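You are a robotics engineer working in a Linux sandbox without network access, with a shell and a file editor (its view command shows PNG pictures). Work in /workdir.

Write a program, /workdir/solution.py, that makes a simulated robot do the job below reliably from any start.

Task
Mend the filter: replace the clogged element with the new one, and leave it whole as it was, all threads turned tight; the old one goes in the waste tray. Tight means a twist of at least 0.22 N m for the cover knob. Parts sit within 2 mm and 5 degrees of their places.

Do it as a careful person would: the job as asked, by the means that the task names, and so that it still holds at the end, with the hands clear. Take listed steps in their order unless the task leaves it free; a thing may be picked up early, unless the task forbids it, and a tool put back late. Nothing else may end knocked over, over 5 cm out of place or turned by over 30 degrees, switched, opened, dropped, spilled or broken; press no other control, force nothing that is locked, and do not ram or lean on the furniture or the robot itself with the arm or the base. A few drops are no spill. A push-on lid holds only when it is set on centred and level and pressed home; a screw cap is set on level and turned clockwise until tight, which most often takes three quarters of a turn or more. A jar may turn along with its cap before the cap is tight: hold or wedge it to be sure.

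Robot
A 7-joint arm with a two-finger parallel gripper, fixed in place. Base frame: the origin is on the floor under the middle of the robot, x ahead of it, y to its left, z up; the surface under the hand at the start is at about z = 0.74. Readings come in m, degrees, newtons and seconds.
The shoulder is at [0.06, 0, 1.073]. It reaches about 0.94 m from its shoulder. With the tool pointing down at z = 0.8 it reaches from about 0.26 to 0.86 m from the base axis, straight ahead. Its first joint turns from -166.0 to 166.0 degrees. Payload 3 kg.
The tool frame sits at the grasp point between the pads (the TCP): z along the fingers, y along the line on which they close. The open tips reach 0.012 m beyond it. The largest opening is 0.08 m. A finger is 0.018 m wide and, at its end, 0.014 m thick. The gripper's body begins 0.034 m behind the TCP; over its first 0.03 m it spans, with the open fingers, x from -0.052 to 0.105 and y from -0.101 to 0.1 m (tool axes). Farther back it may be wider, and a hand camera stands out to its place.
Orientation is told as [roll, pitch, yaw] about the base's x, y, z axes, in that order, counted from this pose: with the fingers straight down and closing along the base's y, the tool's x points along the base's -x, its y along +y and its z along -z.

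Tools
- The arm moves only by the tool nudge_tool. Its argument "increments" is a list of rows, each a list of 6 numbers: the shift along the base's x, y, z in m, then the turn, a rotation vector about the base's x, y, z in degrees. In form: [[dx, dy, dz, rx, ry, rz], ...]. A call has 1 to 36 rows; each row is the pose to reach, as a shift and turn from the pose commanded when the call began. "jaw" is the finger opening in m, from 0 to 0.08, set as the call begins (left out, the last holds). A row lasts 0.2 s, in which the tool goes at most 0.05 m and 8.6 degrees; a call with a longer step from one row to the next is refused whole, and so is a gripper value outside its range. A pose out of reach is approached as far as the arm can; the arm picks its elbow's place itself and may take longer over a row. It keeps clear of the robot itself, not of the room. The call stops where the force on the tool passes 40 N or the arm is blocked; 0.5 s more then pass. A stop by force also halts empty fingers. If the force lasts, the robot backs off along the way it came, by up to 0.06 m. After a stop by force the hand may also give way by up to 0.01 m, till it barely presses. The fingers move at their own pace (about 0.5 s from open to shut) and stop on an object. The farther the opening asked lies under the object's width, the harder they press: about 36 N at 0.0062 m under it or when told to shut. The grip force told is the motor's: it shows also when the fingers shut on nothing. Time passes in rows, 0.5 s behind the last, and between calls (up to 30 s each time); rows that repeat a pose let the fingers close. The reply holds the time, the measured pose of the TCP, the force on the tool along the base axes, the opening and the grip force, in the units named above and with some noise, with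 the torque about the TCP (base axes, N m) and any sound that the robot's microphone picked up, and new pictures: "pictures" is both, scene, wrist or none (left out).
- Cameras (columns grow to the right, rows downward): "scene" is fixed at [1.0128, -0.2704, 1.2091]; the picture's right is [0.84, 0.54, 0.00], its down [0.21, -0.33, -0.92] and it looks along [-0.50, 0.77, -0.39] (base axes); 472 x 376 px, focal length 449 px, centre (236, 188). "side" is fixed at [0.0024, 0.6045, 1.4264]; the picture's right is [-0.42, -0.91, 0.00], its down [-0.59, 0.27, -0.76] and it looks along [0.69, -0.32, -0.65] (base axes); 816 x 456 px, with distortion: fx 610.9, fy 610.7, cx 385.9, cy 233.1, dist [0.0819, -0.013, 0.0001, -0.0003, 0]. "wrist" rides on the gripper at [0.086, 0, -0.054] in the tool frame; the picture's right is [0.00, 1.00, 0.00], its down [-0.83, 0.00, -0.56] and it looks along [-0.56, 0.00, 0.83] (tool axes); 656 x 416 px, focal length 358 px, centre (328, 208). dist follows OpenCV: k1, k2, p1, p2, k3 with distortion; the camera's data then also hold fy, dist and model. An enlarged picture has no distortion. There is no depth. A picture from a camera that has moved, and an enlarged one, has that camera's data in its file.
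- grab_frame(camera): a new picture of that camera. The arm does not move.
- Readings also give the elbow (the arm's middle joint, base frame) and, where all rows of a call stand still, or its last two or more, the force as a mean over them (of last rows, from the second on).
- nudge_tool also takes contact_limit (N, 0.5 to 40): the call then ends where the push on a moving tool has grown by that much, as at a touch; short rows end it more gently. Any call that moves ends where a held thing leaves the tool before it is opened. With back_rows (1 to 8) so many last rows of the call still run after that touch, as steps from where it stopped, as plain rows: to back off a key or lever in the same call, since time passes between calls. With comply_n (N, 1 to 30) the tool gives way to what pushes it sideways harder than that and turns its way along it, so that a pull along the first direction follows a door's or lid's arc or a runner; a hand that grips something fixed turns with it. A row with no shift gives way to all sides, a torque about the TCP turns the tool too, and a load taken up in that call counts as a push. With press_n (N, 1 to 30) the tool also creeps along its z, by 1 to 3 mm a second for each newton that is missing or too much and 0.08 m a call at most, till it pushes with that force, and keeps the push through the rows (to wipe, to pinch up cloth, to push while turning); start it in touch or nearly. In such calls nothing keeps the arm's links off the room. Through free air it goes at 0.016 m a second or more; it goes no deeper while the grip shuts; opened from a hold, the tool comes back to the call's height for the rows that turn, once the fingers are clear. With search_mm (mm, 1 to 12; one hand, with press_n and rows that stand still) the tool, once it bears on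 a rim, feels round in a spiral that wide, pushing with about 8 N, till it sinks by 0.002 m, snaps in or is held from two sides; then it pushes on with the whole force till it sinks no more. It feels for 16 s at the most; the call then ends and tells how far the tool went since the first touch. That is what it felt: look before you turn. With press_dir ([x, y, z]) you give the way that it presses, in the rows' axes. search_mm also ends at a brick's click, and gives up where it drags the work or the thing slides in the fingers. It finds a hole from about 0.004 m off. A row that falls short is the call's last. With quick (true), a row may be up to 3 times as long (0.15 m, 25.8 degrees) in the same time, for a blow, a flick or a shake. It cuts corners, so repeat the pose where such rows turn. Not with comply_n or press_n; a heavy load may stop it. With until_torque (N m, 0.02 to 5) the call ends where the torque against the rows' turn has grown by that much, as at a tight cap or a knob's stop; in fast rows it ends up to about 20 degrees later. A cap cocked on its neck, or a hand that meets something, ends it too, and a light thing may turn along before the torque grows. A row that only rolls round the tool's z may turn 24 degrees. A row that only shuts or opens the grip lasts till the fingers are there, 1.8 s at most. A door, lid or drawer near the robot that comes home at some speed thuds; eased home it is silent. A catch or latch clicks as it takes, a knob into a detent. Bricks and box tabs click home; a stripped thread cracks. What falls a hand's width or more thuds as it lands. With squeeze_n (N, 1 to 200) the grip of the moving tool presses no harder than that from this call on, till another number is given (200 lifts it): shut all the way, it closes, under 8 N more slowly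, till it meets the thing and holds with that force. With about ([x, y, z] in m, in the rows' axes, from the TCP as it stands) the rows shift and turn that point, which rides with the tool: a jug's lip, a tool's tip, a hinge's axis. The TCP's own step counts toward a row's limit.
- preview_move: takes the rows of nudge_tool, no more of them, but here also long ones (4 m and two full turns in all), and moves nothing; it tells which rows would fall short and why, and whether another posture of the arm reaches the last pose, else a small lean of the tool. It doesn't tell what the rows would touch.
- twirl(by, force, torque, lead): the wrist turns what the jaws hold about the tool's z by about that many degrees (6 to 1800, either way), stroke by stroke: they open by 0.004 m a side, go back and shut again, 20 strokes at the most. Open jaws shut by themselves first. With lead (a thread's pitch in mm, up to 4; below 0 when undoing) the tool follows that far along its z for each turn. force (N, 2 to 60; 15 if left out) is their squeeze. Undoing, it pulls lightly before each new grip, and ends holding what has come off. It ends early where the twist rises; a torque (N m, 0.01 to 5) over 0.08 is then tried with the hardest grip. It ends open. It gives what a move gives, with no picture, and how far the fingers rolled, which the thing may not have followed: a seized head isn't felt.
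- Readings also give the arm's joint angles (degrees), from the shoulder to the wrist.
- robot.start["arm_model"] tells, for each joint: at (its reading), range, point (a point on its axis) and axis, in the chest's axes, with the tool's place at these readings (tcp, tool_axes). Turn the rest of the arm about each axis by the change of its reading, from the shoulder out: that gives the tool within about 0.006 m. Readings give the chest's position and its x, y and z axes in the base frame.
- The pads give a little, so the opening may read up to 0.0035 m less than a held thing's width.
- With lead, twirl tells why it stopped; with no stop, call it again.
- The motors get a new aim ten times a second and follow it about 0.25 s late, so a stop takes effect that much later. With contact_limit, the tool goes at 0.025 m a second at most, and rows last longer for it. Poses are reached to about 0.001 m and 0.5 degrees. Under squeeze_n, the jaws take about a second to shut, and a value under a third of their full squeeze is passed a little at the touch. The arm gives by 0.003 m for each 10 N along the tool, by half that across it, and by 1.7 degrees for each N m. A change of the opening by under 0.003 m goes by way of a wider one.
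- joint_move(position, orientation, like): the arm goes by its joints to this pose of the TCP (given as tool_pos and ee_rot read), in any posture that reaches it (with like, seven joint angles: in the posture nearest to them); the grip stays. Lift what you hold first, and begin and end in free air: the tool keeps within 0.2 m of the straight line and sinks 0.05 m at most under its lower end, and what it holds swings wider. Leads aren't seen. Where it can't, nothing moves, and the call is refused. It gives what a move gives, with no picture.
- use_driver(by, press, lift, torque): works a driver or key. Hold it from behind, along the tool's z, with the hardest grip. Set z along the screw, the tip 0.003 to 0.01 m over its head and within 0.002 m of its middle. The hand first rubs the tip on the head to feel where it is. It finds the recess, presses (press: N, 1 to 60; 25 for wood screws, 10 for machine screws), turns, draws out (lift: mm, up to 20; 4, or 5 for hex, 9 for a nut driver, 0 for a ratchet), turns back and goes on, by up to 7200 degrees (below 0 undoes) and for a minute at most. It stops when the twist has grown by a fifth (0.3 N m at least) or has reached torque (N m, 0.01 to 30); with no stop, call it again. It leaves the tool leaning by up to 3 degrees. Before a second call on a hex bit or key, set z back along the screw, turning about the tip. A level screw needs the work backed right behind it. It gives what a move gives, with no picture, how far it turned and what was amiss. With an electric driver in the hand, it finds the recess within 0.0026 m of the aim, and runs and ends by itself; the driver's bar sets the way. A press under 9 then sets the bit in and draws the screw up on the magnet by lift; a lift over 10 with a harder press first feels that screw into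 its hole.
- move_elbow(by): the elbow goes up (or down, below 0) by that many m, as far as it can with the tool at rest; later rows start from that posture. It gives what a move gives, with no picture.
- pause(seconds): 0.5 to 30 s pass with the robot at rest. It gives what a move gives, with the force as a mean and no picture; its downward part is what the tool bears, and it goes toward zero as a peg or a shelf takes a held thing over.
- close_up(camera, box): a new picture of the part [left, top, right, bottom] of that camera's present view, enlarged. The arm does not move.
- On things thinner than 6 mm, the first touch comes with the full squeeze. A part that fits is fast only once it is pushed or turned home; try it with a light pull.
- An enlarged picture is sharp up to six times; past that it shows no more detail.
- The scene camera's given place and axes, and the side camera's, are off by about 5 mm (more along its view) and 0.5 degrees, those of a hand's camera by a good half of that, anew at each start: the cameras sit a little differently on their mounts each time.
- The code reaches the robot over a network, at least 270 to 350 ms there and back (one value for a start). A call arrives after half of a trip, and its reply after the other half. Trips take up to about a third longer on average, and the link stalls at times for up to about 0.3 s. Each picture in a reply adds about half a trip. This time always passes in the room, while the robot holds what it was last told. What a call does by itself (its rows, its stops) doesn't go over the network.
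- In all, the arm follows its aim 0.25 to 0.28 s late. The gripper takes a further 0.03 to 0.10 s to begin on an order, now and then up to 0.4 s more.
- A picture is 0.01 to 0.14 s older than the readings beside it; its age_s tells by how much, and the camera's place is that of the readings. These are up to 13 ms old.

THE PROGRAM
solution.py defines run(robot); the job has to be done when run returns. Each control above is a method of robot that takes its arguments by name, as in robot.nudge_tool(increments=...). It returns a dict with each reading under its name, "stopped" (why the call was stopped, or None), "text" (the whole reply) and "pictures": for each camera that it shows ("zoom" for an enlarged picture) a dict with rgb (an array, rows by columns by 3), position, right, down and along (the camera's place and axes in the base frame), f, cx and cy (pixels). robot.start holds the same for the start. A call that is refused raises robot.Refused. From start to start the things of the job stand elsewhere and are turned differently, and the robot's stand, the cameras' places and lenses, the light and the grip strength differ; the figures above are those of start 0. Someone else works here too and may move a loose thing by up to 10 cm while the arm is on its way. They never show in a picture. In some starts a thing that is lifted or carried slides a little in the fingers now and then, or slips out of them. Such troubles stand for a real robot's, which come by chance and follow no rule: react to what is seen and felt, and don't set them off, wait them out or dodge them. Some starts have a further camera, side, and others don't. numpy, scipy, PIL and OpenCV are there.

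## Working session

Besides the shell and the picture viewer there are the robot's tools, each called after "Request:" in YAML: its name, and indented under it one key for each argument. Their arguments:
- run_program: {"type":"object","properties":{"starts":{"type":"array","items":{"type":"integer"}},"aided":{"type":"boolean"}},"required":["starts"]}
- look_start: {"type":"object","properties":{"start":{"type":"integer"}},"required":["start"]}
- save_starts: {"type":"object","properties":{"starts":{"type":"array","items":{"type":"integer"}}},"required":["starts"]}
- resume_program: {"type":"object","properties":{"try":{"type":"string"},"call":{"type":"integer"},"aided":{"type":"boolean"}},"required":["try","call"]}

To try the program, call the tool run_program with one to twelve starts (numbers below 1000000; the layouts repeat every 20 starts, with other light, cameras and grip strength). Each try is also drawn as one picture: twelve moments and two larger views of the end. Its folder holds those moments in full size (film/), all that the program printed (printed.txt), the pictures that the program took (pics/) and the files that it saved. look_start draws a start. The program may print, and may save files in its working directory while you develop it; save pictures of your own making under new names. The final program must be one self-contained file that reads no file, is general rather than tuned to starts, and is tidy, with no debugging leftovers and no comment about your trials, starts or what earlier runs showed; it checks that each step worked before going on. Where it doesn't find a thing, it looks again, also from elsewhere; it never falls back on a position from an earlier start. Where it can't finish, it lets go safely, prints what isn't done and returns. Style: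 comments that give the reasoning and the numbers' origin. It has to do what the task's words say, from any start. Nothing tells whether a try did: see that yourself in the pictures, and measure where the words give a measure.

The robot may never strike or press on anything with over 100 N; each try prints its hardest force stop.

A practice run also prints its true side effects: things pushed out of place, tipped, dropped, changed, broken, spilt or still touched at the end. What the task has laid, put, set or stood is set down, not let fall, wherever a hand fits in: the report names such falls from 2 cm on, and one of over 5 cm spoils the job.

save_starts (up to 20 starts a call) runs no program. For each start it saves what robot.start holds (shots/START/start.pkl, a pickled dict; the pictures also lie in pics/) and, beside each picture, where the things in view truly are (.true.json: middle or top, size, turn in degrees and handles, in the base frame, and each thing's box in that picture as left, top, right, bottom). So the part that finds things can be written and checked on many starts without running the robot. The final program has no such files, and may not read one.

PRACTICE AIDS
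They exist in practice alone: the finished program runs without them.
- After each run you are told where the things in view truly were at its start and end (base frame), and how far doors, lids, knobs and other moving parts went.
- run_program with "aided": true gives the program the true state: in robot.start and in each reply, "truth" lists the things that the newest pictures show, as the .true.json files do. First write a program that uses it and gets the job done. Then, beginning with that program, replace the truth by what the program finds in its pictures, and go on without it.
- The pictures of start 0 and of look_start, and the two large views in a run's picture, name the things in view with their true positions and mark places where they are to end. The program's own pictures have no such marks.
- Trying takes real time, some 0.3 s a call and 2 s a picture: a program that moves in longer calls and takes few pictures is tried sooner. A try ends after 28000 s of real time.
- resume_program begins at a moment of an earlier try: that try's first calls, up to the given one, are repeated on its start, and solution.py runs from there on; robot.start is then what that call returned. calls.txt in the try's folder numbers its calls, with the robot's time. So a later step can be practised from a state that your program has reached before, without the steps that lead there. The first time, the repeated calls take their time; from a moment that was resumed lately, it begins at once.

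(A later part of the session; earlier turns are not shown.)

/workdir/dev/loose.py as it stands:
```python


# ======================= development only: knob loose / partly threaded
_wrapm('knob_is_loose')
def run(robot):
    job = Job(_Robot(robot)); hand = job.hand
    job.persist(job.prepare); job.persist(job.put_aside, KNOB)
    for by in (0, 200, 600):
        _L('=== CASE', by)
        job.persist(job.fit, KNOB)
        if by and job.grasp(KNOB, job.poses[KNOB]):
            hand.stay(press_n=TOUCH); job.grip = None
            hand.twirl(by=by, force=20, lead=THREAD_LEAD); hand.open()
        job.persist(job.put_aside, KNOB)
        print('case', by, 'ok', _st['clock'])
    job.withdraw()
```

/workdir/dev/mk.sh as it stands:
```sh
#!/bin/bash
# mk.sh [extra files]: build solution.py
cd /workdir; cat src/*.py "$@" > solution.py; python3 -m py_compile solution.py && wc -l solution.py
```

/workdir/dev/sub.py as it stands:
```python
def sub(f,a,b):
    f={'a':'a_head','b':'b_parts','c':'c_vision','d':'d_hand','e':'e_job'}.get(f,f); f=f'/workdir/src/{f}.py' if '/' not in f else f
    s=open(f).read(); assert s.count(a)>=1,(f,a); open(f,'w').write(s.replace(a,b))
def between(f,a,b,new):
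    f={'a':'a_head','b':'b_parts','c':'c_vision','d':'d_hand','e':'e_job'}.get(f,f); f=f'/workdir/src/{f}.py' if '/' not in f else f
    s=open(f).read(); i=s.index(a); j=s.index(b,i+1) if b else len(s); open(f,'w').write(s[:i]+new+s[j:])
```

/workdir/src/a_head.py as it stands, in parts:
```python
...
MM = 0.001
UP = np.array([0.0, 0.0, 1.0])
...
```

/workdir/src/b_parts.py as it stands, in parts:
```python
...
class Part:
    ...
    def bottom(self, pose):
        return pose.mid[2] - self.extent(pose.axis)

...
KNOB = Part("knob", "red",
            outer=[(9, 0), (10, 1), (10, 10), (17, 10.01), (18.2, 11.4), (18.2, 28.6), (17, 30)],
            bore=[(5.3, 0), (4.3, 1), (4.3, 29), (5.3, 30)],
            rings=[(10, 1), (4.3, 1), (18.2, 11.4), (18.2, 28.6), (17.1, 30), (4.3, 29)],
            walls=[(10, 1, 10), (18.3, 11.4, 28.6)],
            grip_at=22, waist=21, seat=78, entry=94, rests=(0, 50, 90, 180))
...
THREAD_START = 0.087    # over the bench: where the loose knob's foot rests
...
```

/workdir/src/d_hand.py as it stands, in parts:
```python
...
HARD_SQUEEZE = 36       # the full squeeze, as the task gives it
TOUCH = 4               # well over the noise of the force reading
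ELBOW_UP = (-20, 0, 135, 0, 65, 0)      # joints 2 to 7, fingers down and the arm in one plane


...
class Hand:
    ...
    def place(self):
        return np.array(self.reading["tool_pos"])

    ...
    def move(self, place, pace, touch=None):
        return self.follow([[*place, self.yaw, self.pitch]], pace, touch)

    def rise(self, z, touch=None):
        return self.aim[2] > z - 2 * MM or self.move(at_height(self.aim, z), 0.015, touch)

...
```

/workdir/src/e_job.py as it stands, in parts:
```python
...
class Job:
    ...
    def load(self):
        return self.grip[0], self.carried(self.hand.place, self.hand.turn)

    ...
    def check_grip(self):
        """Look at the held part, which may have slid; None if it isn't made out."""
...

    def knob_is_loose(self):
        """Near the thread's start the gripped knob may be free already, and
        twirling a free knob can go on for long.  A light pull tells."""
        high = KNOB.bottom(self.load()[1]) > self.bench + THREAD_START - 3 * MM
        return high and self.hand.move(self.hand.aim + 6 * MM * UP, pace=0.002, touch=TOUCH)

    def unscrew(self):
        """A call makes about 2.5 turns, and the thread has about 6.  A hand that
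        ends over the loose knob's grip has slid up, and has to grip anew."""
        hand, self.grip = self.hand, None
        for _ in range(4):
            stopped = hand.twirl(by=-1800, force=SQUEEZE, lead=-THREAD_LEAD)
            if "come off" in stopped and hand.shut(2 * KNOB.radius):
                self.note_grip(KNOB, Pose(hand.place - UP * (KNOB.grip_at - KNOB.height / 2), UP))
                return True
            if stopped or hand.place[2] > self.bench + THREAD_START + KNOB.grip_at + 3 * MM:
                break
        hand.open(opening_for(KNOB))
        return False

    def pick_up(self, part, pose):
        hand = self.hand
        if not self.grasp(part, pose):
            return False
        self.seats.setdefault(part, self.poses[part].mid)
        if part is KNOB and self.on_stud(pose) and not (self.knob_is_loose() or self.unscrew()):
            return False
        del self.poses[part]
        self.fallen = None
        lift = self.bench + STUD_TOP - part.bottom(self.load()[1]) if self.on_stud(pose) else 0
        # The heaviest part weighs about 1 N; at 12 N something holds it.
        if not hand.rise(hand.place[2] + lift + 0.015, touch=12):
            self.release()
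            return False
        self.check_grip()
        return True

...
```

```bash
cd /workdir; cut -c1-170 runs/054_start38/printed.txt | head -40
```

```text
start [522.5 381.3 846.4] [0.1, -0.1, 44.9] F [0.1, 0.2, 0.0] T -0.04 w 0.0343 ([0.523, 0.382, 0.84], 0.0, 0) 
=== ccw 0 limit 12
pull [522.9 381.1 852.3] [0.1, -0.1, 44.9] F [-0.6, -0.5, 0.3] T 0.04 w 0.0343 ([0.523, 0.382, 0.847], 0.0, 0) True
  set on [522.6 381.3 846.3] [0.1, -0.1, 44.9] F [-2.4, -2.4, 8.1] T -0.03 w 0.0343 ([0.523, 0.382, 0.84], 0.0, 0) 
  gripped [522.8 381.4 846.5] [0.1, -0.1, 44.9] F [-0.5, 0.6, -0.2] T 0.02 w 0.0348 ([0.523, 0.382, 0.84], 0.0, 0) 
=== ccw 30 limit 12
rolled [523.1 381.  846.7] [0.0, 0.1, 74.5] F [-0.5, -2.1, 0.4] T -0.25 w 0.0347 ([0.523, 0.382, 0.84], 2.0, 0) None
regripped [522.4 381.  846.2] [0.1, -0.1, 44.9] F [-0.8, -0.7, -0.2] T 0.0 w 0.0349 ([0.523, 0.382, 0.84], 2.0, 0) 
pull [522.7 381.3 852.5] [0.1, -0.1, 44.9] F [0.1, -0.2, -0.3] T -0.02 w 0.0349 ([0.523, 0.382, 0.846], 2.0, 0) True
  set on [522.5 381.  846.3] [0.0, -0.1, 44.9] F [-2.4, -2.2, 8.4] T 0.04 w 0.0349 ([0.523, 0.382, 0.84], 2.0, 0) 
  gripped [522.7 381.5 843.8] [0.0, -0.1, 44.9] F [1.2, -0.5, 0.8] T 0.02 w 0.0347 ([0.523, 0.382, 0.84], 2.0, 0) 
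=== ccw 0 limit 8
pull [522.6 381.4 843.7] [0.0, -0.1, 44.9] F [0.3, 1.1, 1.3] T 0.01 w 0.0347 ([0.523, 0.382, 0.84], 2.0, 0) False
up 0 [522.7 381.4 844.5] [0.0, -0.1, 44.9] F [-1.5, -0.1, 0.0] T 0.01 w 0.0347 ([0.523, 0.382, 0.841], 2.0, 0) 
up 1 [522.7 381.5 846. ] [0.0, -0.1, 44.9] F [-0.3, -0.7, -0.5] T 0.01 w 0.0347 ([0.523, 0.382, 0.842], 2.0, 0) 
up 2 [522.8 381.4 847. ] [0.0, -0.1, 44.9] F [-0.2, 0.0, -1.2] T 0.01 w 0.0347 ([0.523, 0.382, 0.843], 2.0, 0) 
up 3 [522.6 381.6 848.1] [0.0, -0.1, 44.9] F [0.0, 0.1, 0.1] T 0.02 w 0.0347 ([0.523, 0.382, 0.845], 2.0, 0) 
up 4 [522.7 381.5 848.8] [0.0, -0.1, 44.9] F [0.2, -0.7, -0.9] T 0.02 w 0.0347 ([0.523, 0.382, 0.845], 2.0, 0) 
  set on [522.7 381.5 843.9] [0.0, -0.2, 44.9] F [-3.6, -3.0, 10.6] T -0.02 w 0.0347 ([0.523, 0.382, 0.84], 2.0, 0) 
  gripped [522.6 380.9 846.5] [-0.1, -0.2, 44.8] F [2.6, 0.0, 0.4] T 0.04 w 0.0346 ([0.523, 0.382, 0.84], 1.0, 0) 
=== ccw 70 limit 12
rolled [524.1 380.  847.1] [0.1, 0.1, 113.8] F [4.9, -1.9, 1.0] T -0.66 w 0.0353 ([0.523, 0.382, 0.84], 2.0, 0) None
regripped [522.4 380.8 846.7] [-0.3, 0.2, 44.9] F [2.3, -2.5, 0.8] T 0.0 w 0.0346 ([0.523, 0.382, 0.84], 1.0, 0) 
pull [521.8 381.5 852. ] [-0.2, 0.2, 45.0] F [1.1, -0.9, -1.0] T -0.01 w 0.0346 ([0.523, 0.382, 0.846], 1.0, 0) True
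  set on [522.1 380.9 846.9] [-0.2, 0.2, 44.9] F [-0.9, -2.1, 8.0] T 0.04 w 0.0348 ([0.523, 0.382, 0.84], 1.0, 0) 
  gripped [522.8 381.2 844. ] [-0.1, 0.2, 45.0] F [-1.0, -0.2, 0.3] T 0.04 w 0.0345 ([0.523, 0.382, 0.84], 1.0, 0) 
=== ccw 70 limit 8
rolled [524.  380.5 844.3] [0.0, 0.3, 113.7] F [3.9, -1.3, 0.2] T -0.64 w 0.0351 ([0.523, 0.382, 0.84], 2.0, 0) None
regripped [522.1 380.8 846.6] [-0.2, -0.1, 45.0] F [-0.8, -3.6, 0.9] T 0.03 w 0.0345 ([0.523, 0.382, 0.84], 2.0, 0) 
pull [522.2 381.4 851.6] [-0.2, -0.1, 45.0] F [-0.4, -0.9, -1.0] T -0.02 w 0.0345 ([0.523, 0.383, 0.846], 1.0, 0) True
  set on [522.  380.7 846.6] [-0.2, -0.1, 45.0] F [-2.1, -3.0, 7.9] T -0.04 w 0.0345 ([0.523, 0.382, 0.84], 1.0, 0) 
  gripped [522.6 381.3 844.3] [-0.3, -0.1, 45.0] F [1.9, -2.9, 0.0] T -0.04 w 0.0345 ([0.523, 0.382, 0.84], 0.0, 0) 
=== ccw 0 limit 6
pull [522.4 381.5 844.3] [-0.2, -0.1, 45.0] F [0.4, -0.4, 0.1] T 0.01 w 0.0345 ([0.523, 0.382, 0.84], 0.0, 0) False
up 0 [522.2 381.4 844.9] [-0.2, -0.1, 45.0] F [0.1, -0.1, -0.9] T 0.02 w 0.0345 ([0.523, 0.382, 0.841], 0.0, 0) 
up 1 [522.3 381.4 845.8] [-0.2, -0.1, 45.0] F [-1.2, 0.3, -0.8] T 0.0 w 0.0345 ([0.523, 0.382, 0.842], 0.0, 0) 
up 2 [522.3 381.4 846.9] [-0.2, -0.1, 45.0] F [0.1, -0.4, -0.6] T -0.05 w 0.0345 ([0.523, 0.382, 0.843], 0.0, 0) 
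up 3 [522.3 381.4 848. ] [-0.2, -0.1, 45.0] F [0.4, -0.3, -0.8] T 0.0 w 0.0345 ([0.523, 0.382, 0.844], 0.0, 0) 
up 4 [522.2 381.4 848.8] [-0.2, -0.1, 45.0] F [-0.2, 0.7, 0.3] T 0.0 w 0.0345 ([0.523, 0.382, 0.845], 0.0, 0) 
  set on [522.5 381.  844.1] [-0.3, -0.1, 45.0] F [-2.6, -2.3, 8.4] T 0.01 w 0.0345 ([0.523, 0.382, 0.84], 0.0, 0) 
```

```bash
cd /workdir; python3 - <<'E'
import sys; sys.path.insert(0,'dev')
from sub import *
between('e','    def knob_is_loose(self):','    def unscrew(self):','''    def pulls_off(self):
        """At the thread's start the knob turns back no farther, and twirling only
        slips on it.  So a knob that stands that high is tried with a pull first."""
        start = self.bench + THREAD_START
        if KNOB.bottom(self.load()[1]) < start - 4 * MM:
            return False
        pose = self.hand.move(self.hand.aim + 8 * MM * UP, pace=0.002, touch=PULL) and self.check_grip()
        return bool(pose) and KNOB.bottom(pose) > start + MM

''')
sub('e','self.knob_is_loose() or','self.pulls_off() or')
sub('e','''        # The heaviest part weighs about 1 N; at 12 N something holds it.
        if not hand.rise(hand.place[2] + lift + 0.015, touch=12):''','''        if not hand.rise(hand.place[2] + lift + 0.015, touch=PULL):''')
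sub('d','''TOUCH = 4               # well over the noise of the force reading
''','''TOUCH = 4               # well over the noise of the force reading
PULL = 13               # a part weighs 1 N, and the undone knob lets go at up to 9 N
''')
E
sed -i "s/knob_is_loose/pulls_off/; s/for by in (0, 200, 600)/for by in (0, 0, 200, 500)/" dev/loose.py; dev/mk.sh dev/debug.py dev/loose.py
```

```text
1454 solution.py
```

Request:
run_program:
  starts: [60120,30,23,106,13,38]
  aided: true

```text
start 60120: the program crashed; ended at 418 s after 126 calls; force stops 0; side effects: filter knob on the floor; picture: runs/055_start60120/film.png
truly, at the start (base frame, m): new element middle [0.515, 0.569, 0.763], turned -135.0 degrees; filter cover middle [0.559, 0.417, 0.794], turned -45.0 degrees; cover knob middle [0.559, 0.417, 0.833], turned -45.0 degrees; waste tray inside top [0.696, 0.263, 0.744], turned -63.0 degrees
truly, at the end (base frame, m): new element middle [0.515, 0.569, 0.763], turned -135.0 degrees; filter cover middle [0.559, 0.417, 0.794], turned -45.0 degrees; cover knob middle [0.752, 0.203, 0.018], turned 26.0 degrees; waste tray inside top [0.696, 0.263, 0.744], turned -63.0 degrees; waste tray middle [0.696, 0.263, 0.755], turned -63.0 degrees
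The knob slipped out of the fingers; looking for it.
Traceback (most recent call last):
  File "solution.py", line 1345, in persist
    if step(*arguments):
       ~~~~^^^^^^^^^^^^
  File "solution.py", line 1425, in f
    r=g(self,*a,**k); _L('<',name,show(self,r)); return r
  File "solution.py", line 1215, in put_aside
    self.park()
    ~~~~~~~~~^^
  File "solution.py", line 1193, in park
    if self.set_down(spot, yaw, pitch):
       ~~~~~~~~~~~~~^^^^^^^^^^^^^^^^^^
  File "solution.py", line 1425, in f
    r=g(self,*a,**k); _L('<',name,show(self,r)); return r
  File "solution.py", line 1148, in set_down
    self.travel(spot - self.carried(0, orientation(yaw, pitch)).mid, yaw, pitch)
    ~~~~~~~~~~~^^^^^^^^^^^^^^^^^^^^^^^^^^^^^^^^^^^^^^^^^^^^^^^^^^^^^^^^^^^^^^^^^
  File "solution.py", line 858, in travel
    return hand.follow(steps)
           ~~~~~~~~~~~^^^^^^^
  File "solution.py", line 646, in follow
    stopped = self.call("nudge_tool", increments=rows, **({"contact_limit": touch} if touch else {}))
  File "solution.py", line 605, in call
    raise Dropped
<run_path>.Dropped

During handling of the above exception, another exception occurred:

Traceback (most recent call last):
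  File "solution.py", line 1452, in run
    job.persist(job.put_aside, KNOB)
    ~~~~~~~~~~~^^^^^^^^^^^^^^^^^^^^^
  File "solution.py", line 1351, in persist
    self.fallen, self.poses[part] = part, self.search(part, pose.mid)
                                          ~~~~~~~~~~~^^^^^^^^^^^^^^^^
  File "solution.py", line 1425, in f
    r=g(self,*a,**k); _L('<',name,show(self,r)); return r
  File "solution.py", line 980, in search
    raise Stuck(f"the {part.name} wasn't found")
<run_path>.Stuck: the knob wasn't found

start 30: the program ran to its end; ended at 1207 s after 518 calls; force stops 0; side effects: none; picture: runs/055_start30/film.png
truly, at the start (base frame, m): new element middle [0.39, 0.612, 0.763], turned 103.0 degrees; filter cover middle [0.488, 0.488, 0.794], turned -45.0 degrees; cover knob middle [0.488, 0.488, 0.833], turned -45.0 degrees; waste tray inside top [0.655, 0.227, 0.744], turned -47.0 degrees
truly, at the end (base frame, m): new element middle [0.39, 0.612, 0.763], turned 103.0 degrees; filter cover middle [0.488, 0.488, 0.794], turned -45.0 degrees; cover knob middle [0.39, 0.389, 0.755], turned -112.0 degrees; waste tray inside top [0.655, 0.227, 0.744], turned -47.0 degrees; waste tray middle [0.655, 0.227, 0.755], turned -47.0 degrees; filter leaflet middle [0.599, 0.731, 0.873], turned -33.0 degrees
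case 0 ok 0
case 0 ok 0
The knob slipped out of the fingers; looking for it.
case 200 ok 0
The knob slipped out of the fingers; looking for it.
The knob slipped out of the fingers; looking for it.
case 500 ok 0

start 23: the program ran to its end; ended at 765 s after 318 calls; force stops 0; side effects: none; picture: runs/055_start23/film.png
truly, at the start (base frame, m): new element middle [0.574, 0.167, 0.763], turned 96.0 degrees; filter cover middle [0.59, -0.05, 0.794], turned -90.0 degrees; cover knob middle [0.59, -0.05, 0.833], turned -90.0 degrees; waste tray inside top [0.66, -0.381, 0.744], turned -59.0 degrees; waste tray middle [0.66, -0.381, 0.755], turned -59.0 degrees
truly, at the end (base frame, m): new element middle [0.574, 0.167, 0.763], turned 96.0 degrees; filter cover middle [0.59, -0.05, 0.794], turned -90.0 degrees; cover knob middle [0.45, -0.129, 0.755], turned 66.0 degrees; waste tray inside top [0.66, -0.381, 0.744], turned -59.0 degrees; waste tray middle [0.66, -0.381, 0.755], turned -59.0 degrees
case 0 ok 0
case 0 ok 0
case 200 ok 0
case 500 ok 0

start 106: the program ran to its end; ended at 807 s after 311 calls; force stops 0; side effects: none; picture: runs/055_start106/film.png
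truly, at the start (base frame, m): new element middle [0.706, 0.005, 0.763], turned 54.0 degrees; filter cover middle [0.59, -0.15, 0.794], turned -90.0 degrees; cover knob middle [0.59, -0.15, 0.833], turned -90.0 degrees; waste tray inside top [0.544, -0.356, 0.744], turned -64.0 degrees; waste tray middle [0.544, -0.356, 0.755], turned -64.0 degrees
truly, at the end (base frame, m): new element middle [0.706, 0.005, 0.763], turned 54.0 degrees; filter cover middle [0.59, -0.15, 0.794], turned -90.0 degrees; cover knob middle [0.45, -0.229, 0.755], turned 129.0 degrees; waste tray inside top [0.544, -0.356, 0.744], turned -64.0 degrees; waste tray middle [0.544, -0.356, 0.755], turned -64.0 degrees; filter leaflet middle [0.86, -0.205, 0.873], turned -88.0 degrees
case 0 ok 0
case 0 ok 0
case 200 ok 0
case 500 ok 0

start 13: the program ran to its end; ended at 786 s after 306 calls; force stops 0; side effects: none; picture: runs/055_start13/film.png
truly, at the start (base frame, m): new element middle [0.041, 0.622, 0.763], turned -176.0 degrees; filter cover middle [0.2, 0.59, 0.794], turned 0.0 degrees; cover knob middle [0.2, 0.59, 0.833], turned 0.0 degrees; waste tray inside top [0.505, 0.595, 0.744], turned 32.0 degrees
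truly, at the end (base frame, m): new element middle [0.041, 0.622, 0.763], turned -176.0 degrees; filter cover middle [0.2, 0.59, 0.794], turned 0.0 degrees; cover knob middle [0.12, 0.45, 0.755], turned -24.0 degrees; waste tray inside top [0.505, 0.595, 0.744], turned 32.0 degrees
case 0 ok 0
case 0 ok 0
case 200 ok 0
case 500 ok 0

start 38: the program ran to its end; ended at 982 s after 447 calls; force stops 0; side effects: none; picture: runs/055_start38/film.png
truly, at the start (base frame, m): new element middle [0.462, 0.591, 0.763], turned -82.0 degrees; filter cover middle [0.523, 0.382, 0.794], turned -45.0 degrees; cover knob middle [0.523, 0.382, 0.833], turned -45.0 degrees; waste tray inside top [0.78, 0.126, 0.744], turned -19.0 degrees
truly, at the end (base frame, m): new element middle [0.462, 0.591, 0.763], turned -82.0 degrees; filter cover middle [0.523, 0.382, 0.794], turned -45.0 degrees; cover knob middle [0.481, 0.227, 0.755], turned 54.0 degrees; waste tray inside top [0.78, 0.126, 0.744], turned -19.0 degrees; waste tray middle [0.78, 0.126, 0.755], turned -19.0 degrees
case 0 ok 0
The knob slipped out of the fingers; looking for it.
case 0 ok 0
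case 200 ok 0
The knob slipped out of the fingers; looking for it.
The knob slipped out of the fingers; looking for it.
case 500 ok 0
```

```bash
cd /workdir; for s in 23 13 106 30 38; do echo "== $s: $(grep -E "CASE|^< pulls_off|^< unscrew" runs/055_start$s/log.txt | sed 's/=== //; s/< //' | tr '\n' ';')"; done; sed -n '/< unscrew True/,$p' runs/055_start60120/log.txt | cut -c1-260 | head -40
```

```text
== 23: pulls_off False;unscrew True;CASE 0;pulls_off True;CASE 0;pulls_off True;CASE 200;pulls_off False;unscrew True;CASE 500;pulls_off False;unscrew True;
== 13: pulls_off False;unscrew True;CASE 0;pulls_off True;CASE 0;pulls_off True;CASE 200;pulls_off False;unscrew True;CASE 500;pulls_off False;unscrew True;
== 106: pulls_off False;unscrew True;CASE 0;pulls_off True;CASE 0;pulls_off True;CASE 200;pulls_off False;unscrew True;CASE 500;pulls_off False;unscrew True;
== 30: pulls_off False;unscrew True;CASE 0;pulls_off True;CASE 0;pulls_off True;CASE 200;pulls_off False;unscrew True;CASE 500;pulls_off False;unscrew True;
== 38: pulls_off False;unscrew True;CASE 0;pulls_off True;CASE 0;pulls_off True;CASE 200;pulls_off False;unscrew True;CASE 500;pulls_off False;unscrew True;pulls_off True;
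< unscrew True
   #37 nudge 2 {'contact_limit': 13} 244.1 [558.8, 417.9, 870.1] [0.0, -0.6, -103.5] F [0.3, -0.5, -0.7] w 0.0356   
  near 17 knob [559.1, 418.7, 862.6] tilt 1.2@52 q 0.85 moved [0.4, 0.9, -0.5] err [0.1, 0.7, 0.6] tilt 1 yaw -13.0
> set_down [403.4, 374.9, 739.5] -89.9 0.0 #39 wall 282
   #40 nudge 1  246.8 [557.7, 416.8, 879.1] [0.0, -0.6, -103.4] F [1.2, -0.2, -0.4] w 0.0356   
   #41 nudge 11  249.8 [401.9, 375.1, 795.3] [-0.1, 0.1, -89.8] F [0.0, -0.3, -0.3] w 0.0356   
  near 18 knob [402.4, 376.0, 788.2] tilt 0.6@20 q 0.81 moved [0.4, -0.0, 0.4] err [0.4, 1.0, 1.2] tilt 1 yaw 1.0
   #43 nudge 4 {'contact_limit': 4} 252.2 [403.7, 374.4, 775.4] [-0.1, 0.1, -89.9] F [0.4, -0.1, 0.3] w 0.0356   
  near 19 knob [404.5, 375.1, 767.6] tilt 0.6@46 q 0.80 moved [0.3, -0.3, -0.7] err [0.5, 1.1, 0.6] tilt 1 yaw 1.0
   #45 nudge 9 {'contact_limit': 4} 255.7 [404.7, 373.7, 763.3] [-0.1, 0.1, -89.9] F [-0.7, -0.8, 1.5] w 0.0356 stopped in row 9: the force on the tool changed by as much a  
  near 20 knob [405.1, 374.4, 756.0] tilt 0.6@43 q 0.84 moved [-0.4, 0.1, 0.5] err [0.1, 0.4, 1.0] tilt 1 yaw 1.0
   #47 nudge 3 {'jaw': np.float64(0.056400000000000006)} 258.1 [403.7, 374.1, 763.1] [-0.1, 0.1, -89.9] F [-1.0, 0.1, 1.1] w 0.0566   
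< set_down True
   #48 nudge 9  260.9 [403.0, 372.5, 889.9] [-0.1, 0.1, -89.9] F [-0.4, 0.2, 0.7] w 0.0566   
   #49 nudge 21  265.9 [405.1, 375.0, 889.9] [-0.2, 0.0, 157.5] F [-0.4, 0.4, -0.3] w 0.0566   
   #50 nudge 20  270.8 [405.4, 376.5, 888.5] [0.2, 0.0, 44.9] F [-0.1, 0.4, 0.6] w 0.0566   
   #51 move_ 0 {'by': 0.3} 271.9 [405.5, 376.4, 888.5] [0.2, 0.0, 45.0] F [-0.4, -0.3, 0.2] w 0.0566  ['out of reach, approached as far as the arm can: row 1'] [16, 13, 30, 135, -11, 34, 10]
  near 21 knob [404.4, 373.5, 755.1] tilt 1.6@79 q 0.80 moved [-0.6, -0.9, -0.9] err [0.4, -0.5, 0.1] tilt 0 yaw 1.0
< put_aside True
=== CASE 0
> fit knob #52 wall 312
   #53 nudge 3  274.4 [405.1, 374.2, 890.0] [0.2, 0.0, 44.9] F [-0.3, -0.6, 0.1] w 0.0566   
   #54 move_ 0 {'by': 0.3} 275.5 [405.0, 374.3, 890.0] [0.2, 0.0, 45.0] F [-1.1, 0.1, 0.4] w 0.0566  ['out of reach, approached as far as the arm can: row 1'] [16, 12, 31, 136, -10, 34, 10]
  near 22 knob [405.0, 373.6, 754.8] tilt 2.1@80 q 0.82 moved [0.6, 0.0, -0.3] err [1.0, -0.4, -0.2] tilt 0 yaw 1.0
> take knob [405.0, 373.6, 754.8] tilt 2.1@80 #55 wall 315
> grasp knob [405.0, 373.6, 754.8] tilt 2.1@80 #55 wall 315
> plan_grip knob [405.0, 373.6, 754.8] tilt 2.1@80 #55 wall 315
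< plan_grip (np.float64(45.054386138916016), 0, np.float64(0.056400000000000006))
   #57 nudge 7  279.2 [405.1, 373.2, 890.0] [0.2, 0.0, 45.0] F [-0.3, 0.9, 0.4] w 0.0566   
   #58 nudge 20 {'contact_limit': 4} 284.1 [404.7, 373.8, 792.1] [0.2, 0.0, 45.0] F [0.3, -1.2, -0.9] w 0.0566   
   #59 nudge 4 {'contact_limit': 4} 285.7 [406.0, 375.1, 774.3] [0.2, 0.0, 45.0] F [-0.2, 0.2, -0.2] w 0.0566   
   #60 nudge 3 {'contact_limit': 4} 287.2 [404.6, 374.6, 762.5] [0.2, 0.0, 45.0] F [0.0, -0.4, -1.2] w 0.0566   
  near 23 knob [404.0, 373.6, 755.8] tilt 0.7@35 q 0.81 moved [-1.0, 0.0, 1.0] err [0.0, -0.4, 0.8] tilt 0 yaw 1.0
   #62 nudge 5 {'jaw': 0, 'squeeze_n': 30} 290.5 [404.8, 374.3, 762.4] [0.2, 0.0, 45.0] F [-0.6, 0.0, 0.2] w 0.0345   
  near 24 knob [403.9, 373.6, 755.9] tilt 0.7@62 q 0.78 moved [-0.2, -0.0, 0.1] err [-0.1, -0.4, 0.9] tilt 0 yaw 1.0
< grasp True
   #64 nudge 2 {'contact_limit': 13} 292.8 [404.3, 373.3, 777.1] [0.2, 0.0, 45.0] F [-0.2, 0.0, -0.6] w 0.0345   
  near 25 knob [404.3, 372.7, 770.4] tilt 0.7@119 q 0.81 moved [0.9, 0.1, -0.2] err [0.3, -0.3, 0.4] tilt 0 yaw 1.0
< take True
> lower_onto_stud knob #65 wall 332
```

View /workdir/runs/055_start60120/film.png

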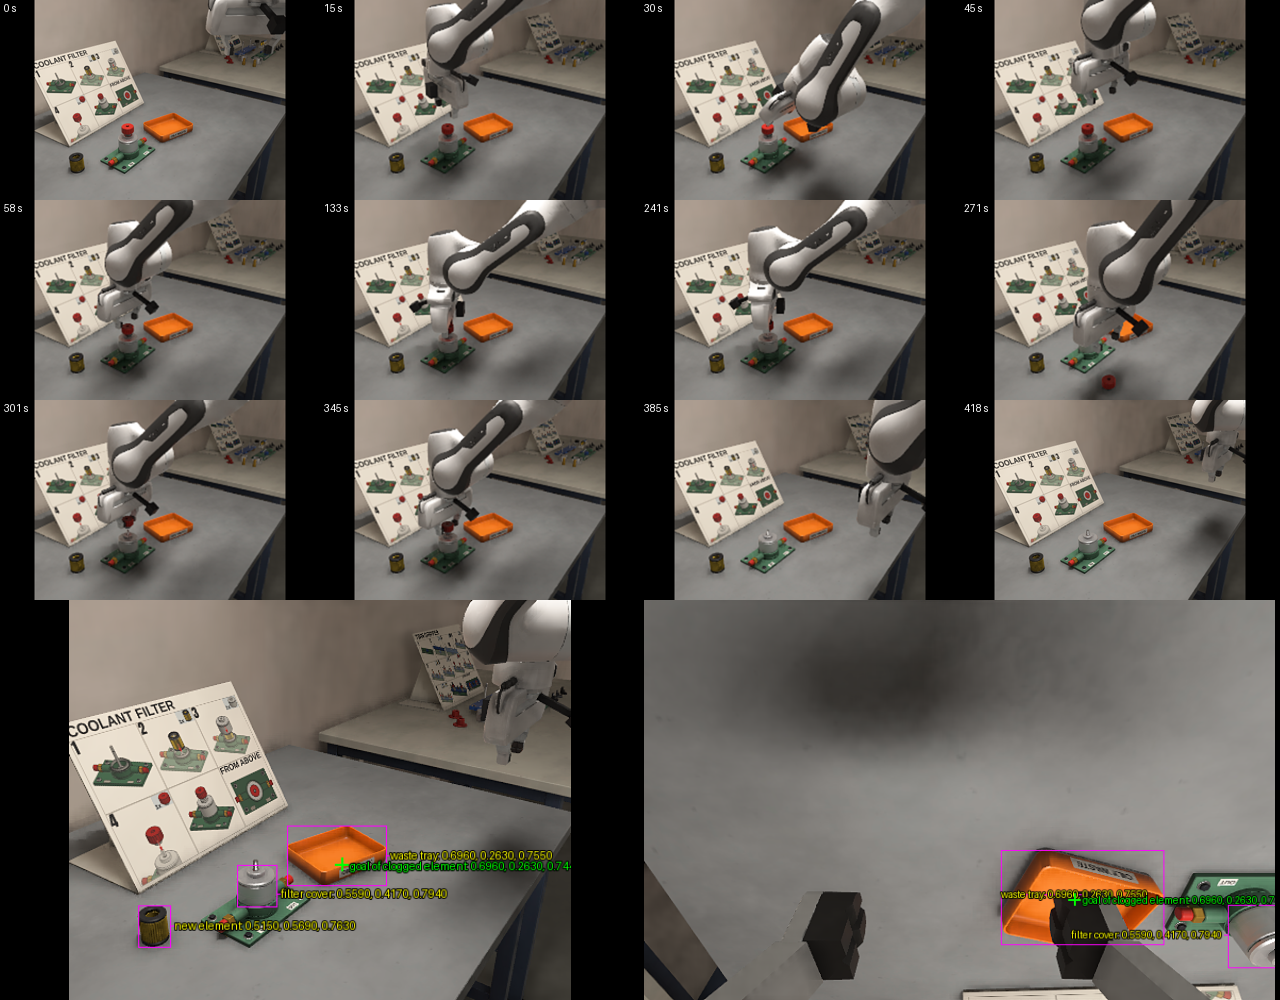

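```bash
cd /workdir; sed -n '/> pulls_off #9/,$p' runs/055_start60120/log.txt | cut -c1-300 | head -24; echo; for d in runs/052* runs/055*; do grep -n -B4 "^> search" $d/log.txt | grep -E "nudge|search" | cut -c1-200 | tail -n +1 | awk -v d=$d '/search/{print d; print p; print $0} {p=$0}'; done | head -60
```

```text
> pulls_off #93 wall 422
   #94 nudge 5 {'contact_limit': 13} 350.6 [559.0, 416.7, 856.0] [0.0, 0.4, 45.1] F [-0.7, -0.3, 0.0] w 0.0348   
  near 33 knob [559.6, 417.1, 848.5] tilt 0.3@53 q 0.79 moved [0.0, -0.0, -0.7] err [0.6, 0.1, 0.5] tilt 0 yaw -1.0
< pulls_off True
   #96 nudge 2 {'contact_limit': 13} 352.8 [559.4, 415.2, 870.7] [0.1, 0.5, 45.1] F [-0.4, -0.6, -0.3] w 0.0348   
  near 34 knob [560.6, 415.9, 863.8] tilt 0.3@-121 q 0.86 moved [0.6, 0.3, 0.5] err [0.6, -0.1, 0.8] tilt 0 yaw -1.0
> set_down [460.0, 318.4, 739.5] 45.1 0.0 #98 wall 435
   #99 nudge 1  355.4 [559.8, 416.2, 879.6] [0.0, 0.4, 45.1] F [0.6, -0.1, -0.2] w 0.0348   
   #100 nudge 12  358.4 [489.4, 351.8, 803.6] [0.0, 0.5, 45.1] F [-0.1, -0.5, 0.9] w 0.0 stopped in row 11: the held thing left the tool; the command ['heard: thud, thud'] 
   #101 nudge 3 {'jaw': np.float64(0.056400000000000006)} 360.2 [489.4, 352.0, 804.0] [0.0, 0.5, 45.1] F [-0.6, -0.1, 0.6] w 0.056   
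> search knob [490.6, 352.5, 796.7] #101 wall 442
   #102 nudge 6  362.2 [489.6, 351.5, 887.2] [0.0, 0.5, 45.1] F [0.1, 0.9, 0.0] w 0.056   
   #103 nudge 9  364.9 [443.3, 306.7, 967.0] [0.1, 0.4, 45.0] F [0.6, 0.2, -0.2] w 0.056   
   #104 move_ 0 {'by': 0.3} 366.0 [443.3, 307.1, 967.5] [0.0, 0.5, 45.1] F [0.0, -0.6, -0.1] w 0.056  ['out of reach, approached as far as the arm can: row 1'] [11, -1, 28, 136, 1, 45, -7]
> guesses knob  0.7  #105 wall 448
< guesses []
> guesses knob  0.8  #105 wall 448
< guesses []
   #106 nudge 10  370.6 [289.8, 462.2, 967.3] [-0.1, 0.5, 45.0] F [0.2, -0.5, -0.4] w 0.056   
   #107 move_ 0 {'by': 0.3} 371.8 [289.8, 462.1, 967.2] [0.0, 0.5, 45.1] F [-0.1, -0.1, -0.8] w 0.056  ['out of reach, approached as far as the arm can: row 1'] [24, 4, 40, 132, -3, 46, 21]
> guesses knob  0.7  #108 wall 454
< guesses []
> guesses knob  0.8  #108 wall 455
< guesses []

runs/052_start106

23:> search new element [590.0, -149.2, 739.3] #15 wall 33
runs/052_start13

25:> search new element [199.5, 589.8, 739.4] #17 wall 33
runs/052_start23

25:> search new element [590.8, -50.0, 739.7] #17 wall 32
runs/052_start30

25:> search new element [488.3, 488.1, 740.0] #17 wall 31
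runs/052_start30
75-   #50 nudge 3 {'jaw': np.float64(0.056400000000000006)} 263.1 [331.2, 444.8, 794.6] [0.3, 0.0, -89.7] F [-0.5, 0.4, 0.6] w 0.0559   
76:> search knob [331.5, 445.6, 788.3] #50 wall 275
runs/052_start30
108-   #69 nudge 5  305.8 [384.8, 459.3, 889.8] [0.4, 0.1, 45.3] F [0.6, -0.2, 0.2] w 0.0559   
111:> search knob [383.3, 458.2, 757.5] #71 wall 309
runs/052_start30
319-   #208 nudge 3 {'jaw': np.float64(0.056400000000000006)} 686.8 [331.8, 445.8, 782.5] [-0.1, 0.1, -89.7] F [0.0, 0.6, 0.1] w 0.0556   
320:> search knob [332.4, 446.0, 775.8] #208 wall 668
runs/052_start38

23:> search new element [523.1, 382.2, 739.3] #15 wall 28
runs/052_start60120
17-   #12 nudge 20  29.3 [523.4, 381.1, 900.9] [0.0, -35.1, 45.2] F [-0.2, 0.0, -0.7] w 0.0802   [24, 20, 14, 137, -1, -12, -8]
21:> search new element [558.7, 417.4, 739.4] #13 wall 27
runs/052_start60120
180-   #125 nudge 3 {'jaw': np.float64(0.056400000000000006)} 395.7 [401.8, 371.9, 784.6] [-0.2, 0.1, 45.5] F [-0.8, -0.5, -0.3] w 0.056   
181:> search knob [402.0, 372.1, 778.4] #125 wall 416
runs/055_start106

23:> search new element [589.9, -149.3, 740.0] #15 wall 32
runs/055_start13

25:> search new element [199.5, 589.8, 739.7] #17 wall 32
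runs/055_start23

25:> search new element [590.6, -49.8, 740.2] #17 wall 31
runs/055_start30

25:> search new element [488.3, 488.1, 739.6] #17 wall 33
runs/055_start30
317-   #229 nudge 3 {'jaw': np.float64(0.056400000000000006)} 577.4 [333.8, 444.2, 792.6] [-0.1, 0.1, -89.9] F [-0.4, 0.3, 0.3] w 0.0563   
318:> search knob [334.1, 445.3, 785.4] #229 wall 663
runs/055_start30
387-   #277 nudge 3 {'jaw': np.float64(0.056400000000000006)} 672.1 [431.3, 430.6, 853.0] [-0.1, 0.3, 45.3] F [-0.5, -0.5, -0.6] w 0.0566   
388:> search knob [432.0, 431.0, 845.8] #277 wall 768
runs/055_start30
545-   #388 nudge 3 {'jaw': np.float64(0.056400000000000006)} 935.3 [332.9, 444.7, 796.5] [-0.1, -0.1, -90.2] F [0.0, -0.3, -0.6] w 0.0561   
546:> search knob [332.4, 445.2, 790.0] #388 wall 1051
runs/055_start30
546:> search knob [332.4, 445.2, 790.0] #388 wall 1051
561-< search [411.3, 455.1, 758.3] tilt 90.2@-17
runs/055_start30
563-   #397 nudge 12  959.6 [412.7, 456.8, 889.8] [-0.1, 0.0, 44.6] F [-0.7, -0.6, 0.1] w 0.0561   
565:> search knob [411.3, 455.1, 758.3] #398 wall 1069
runs/055_start30
591-   #412 nudge 19  996.1 [412.7, 456.2, 890.6] [-0.2, 0.0, 44.7] F [0.8, 0.9, 0.6] w 0.0561   
593:> search knob [411.1, 455.2, 758.2] #413 wall 1095
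```

```bash
cd /workdir; dev/mk.sh; cp solution.py keep/v5.py; diff keep/v4.py solution.py; python3 -m pyflakes solution.py 2>&1 | head; awk 'length>120' solution.py | wc -l
```

```text
1382 solution.py
540a541
> PULL = 13               # a part weighs 1 N, and the undone knob lets go at up to 9 N
1088a1090,1098
>     def pulls_off(self):
>         """At the thread's start the knob turns back no farther, and twirling only
>         slips on it.  So a knob that stands that high is tried with a pull first."""
>         start = self.bench + THREAD_START
>         if KNOB.bottom(self.load()[1]) < start - 4 * MM:
>             return False
>         pose = self.hand.move(self.hand.aim + 8 * MM * UP, pace=0.002, touch=PULL) and self.check_grip()
>         return bool(pose) and KNOB.bottom(pose) > start + MM
> 
1108c1118
<         if part is KNOB and self.on_stud(pose) and not self.unscrew():
---
>         if part is KNOB and self.on_stud(pose) and not (self.pulls_off() or self.unscrew()):
1113,1114c1123
<         # The heaviest part weighs about 1 N; at 12 N something holds it.
<         if not hand.rise(hand.place[2] + lift + 0.015, touch=12):
---
>         if not hand.rise(hand.place[2] + lift + 0.015, touch=PULL):
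python3.13: No module named pyflakes
0
```

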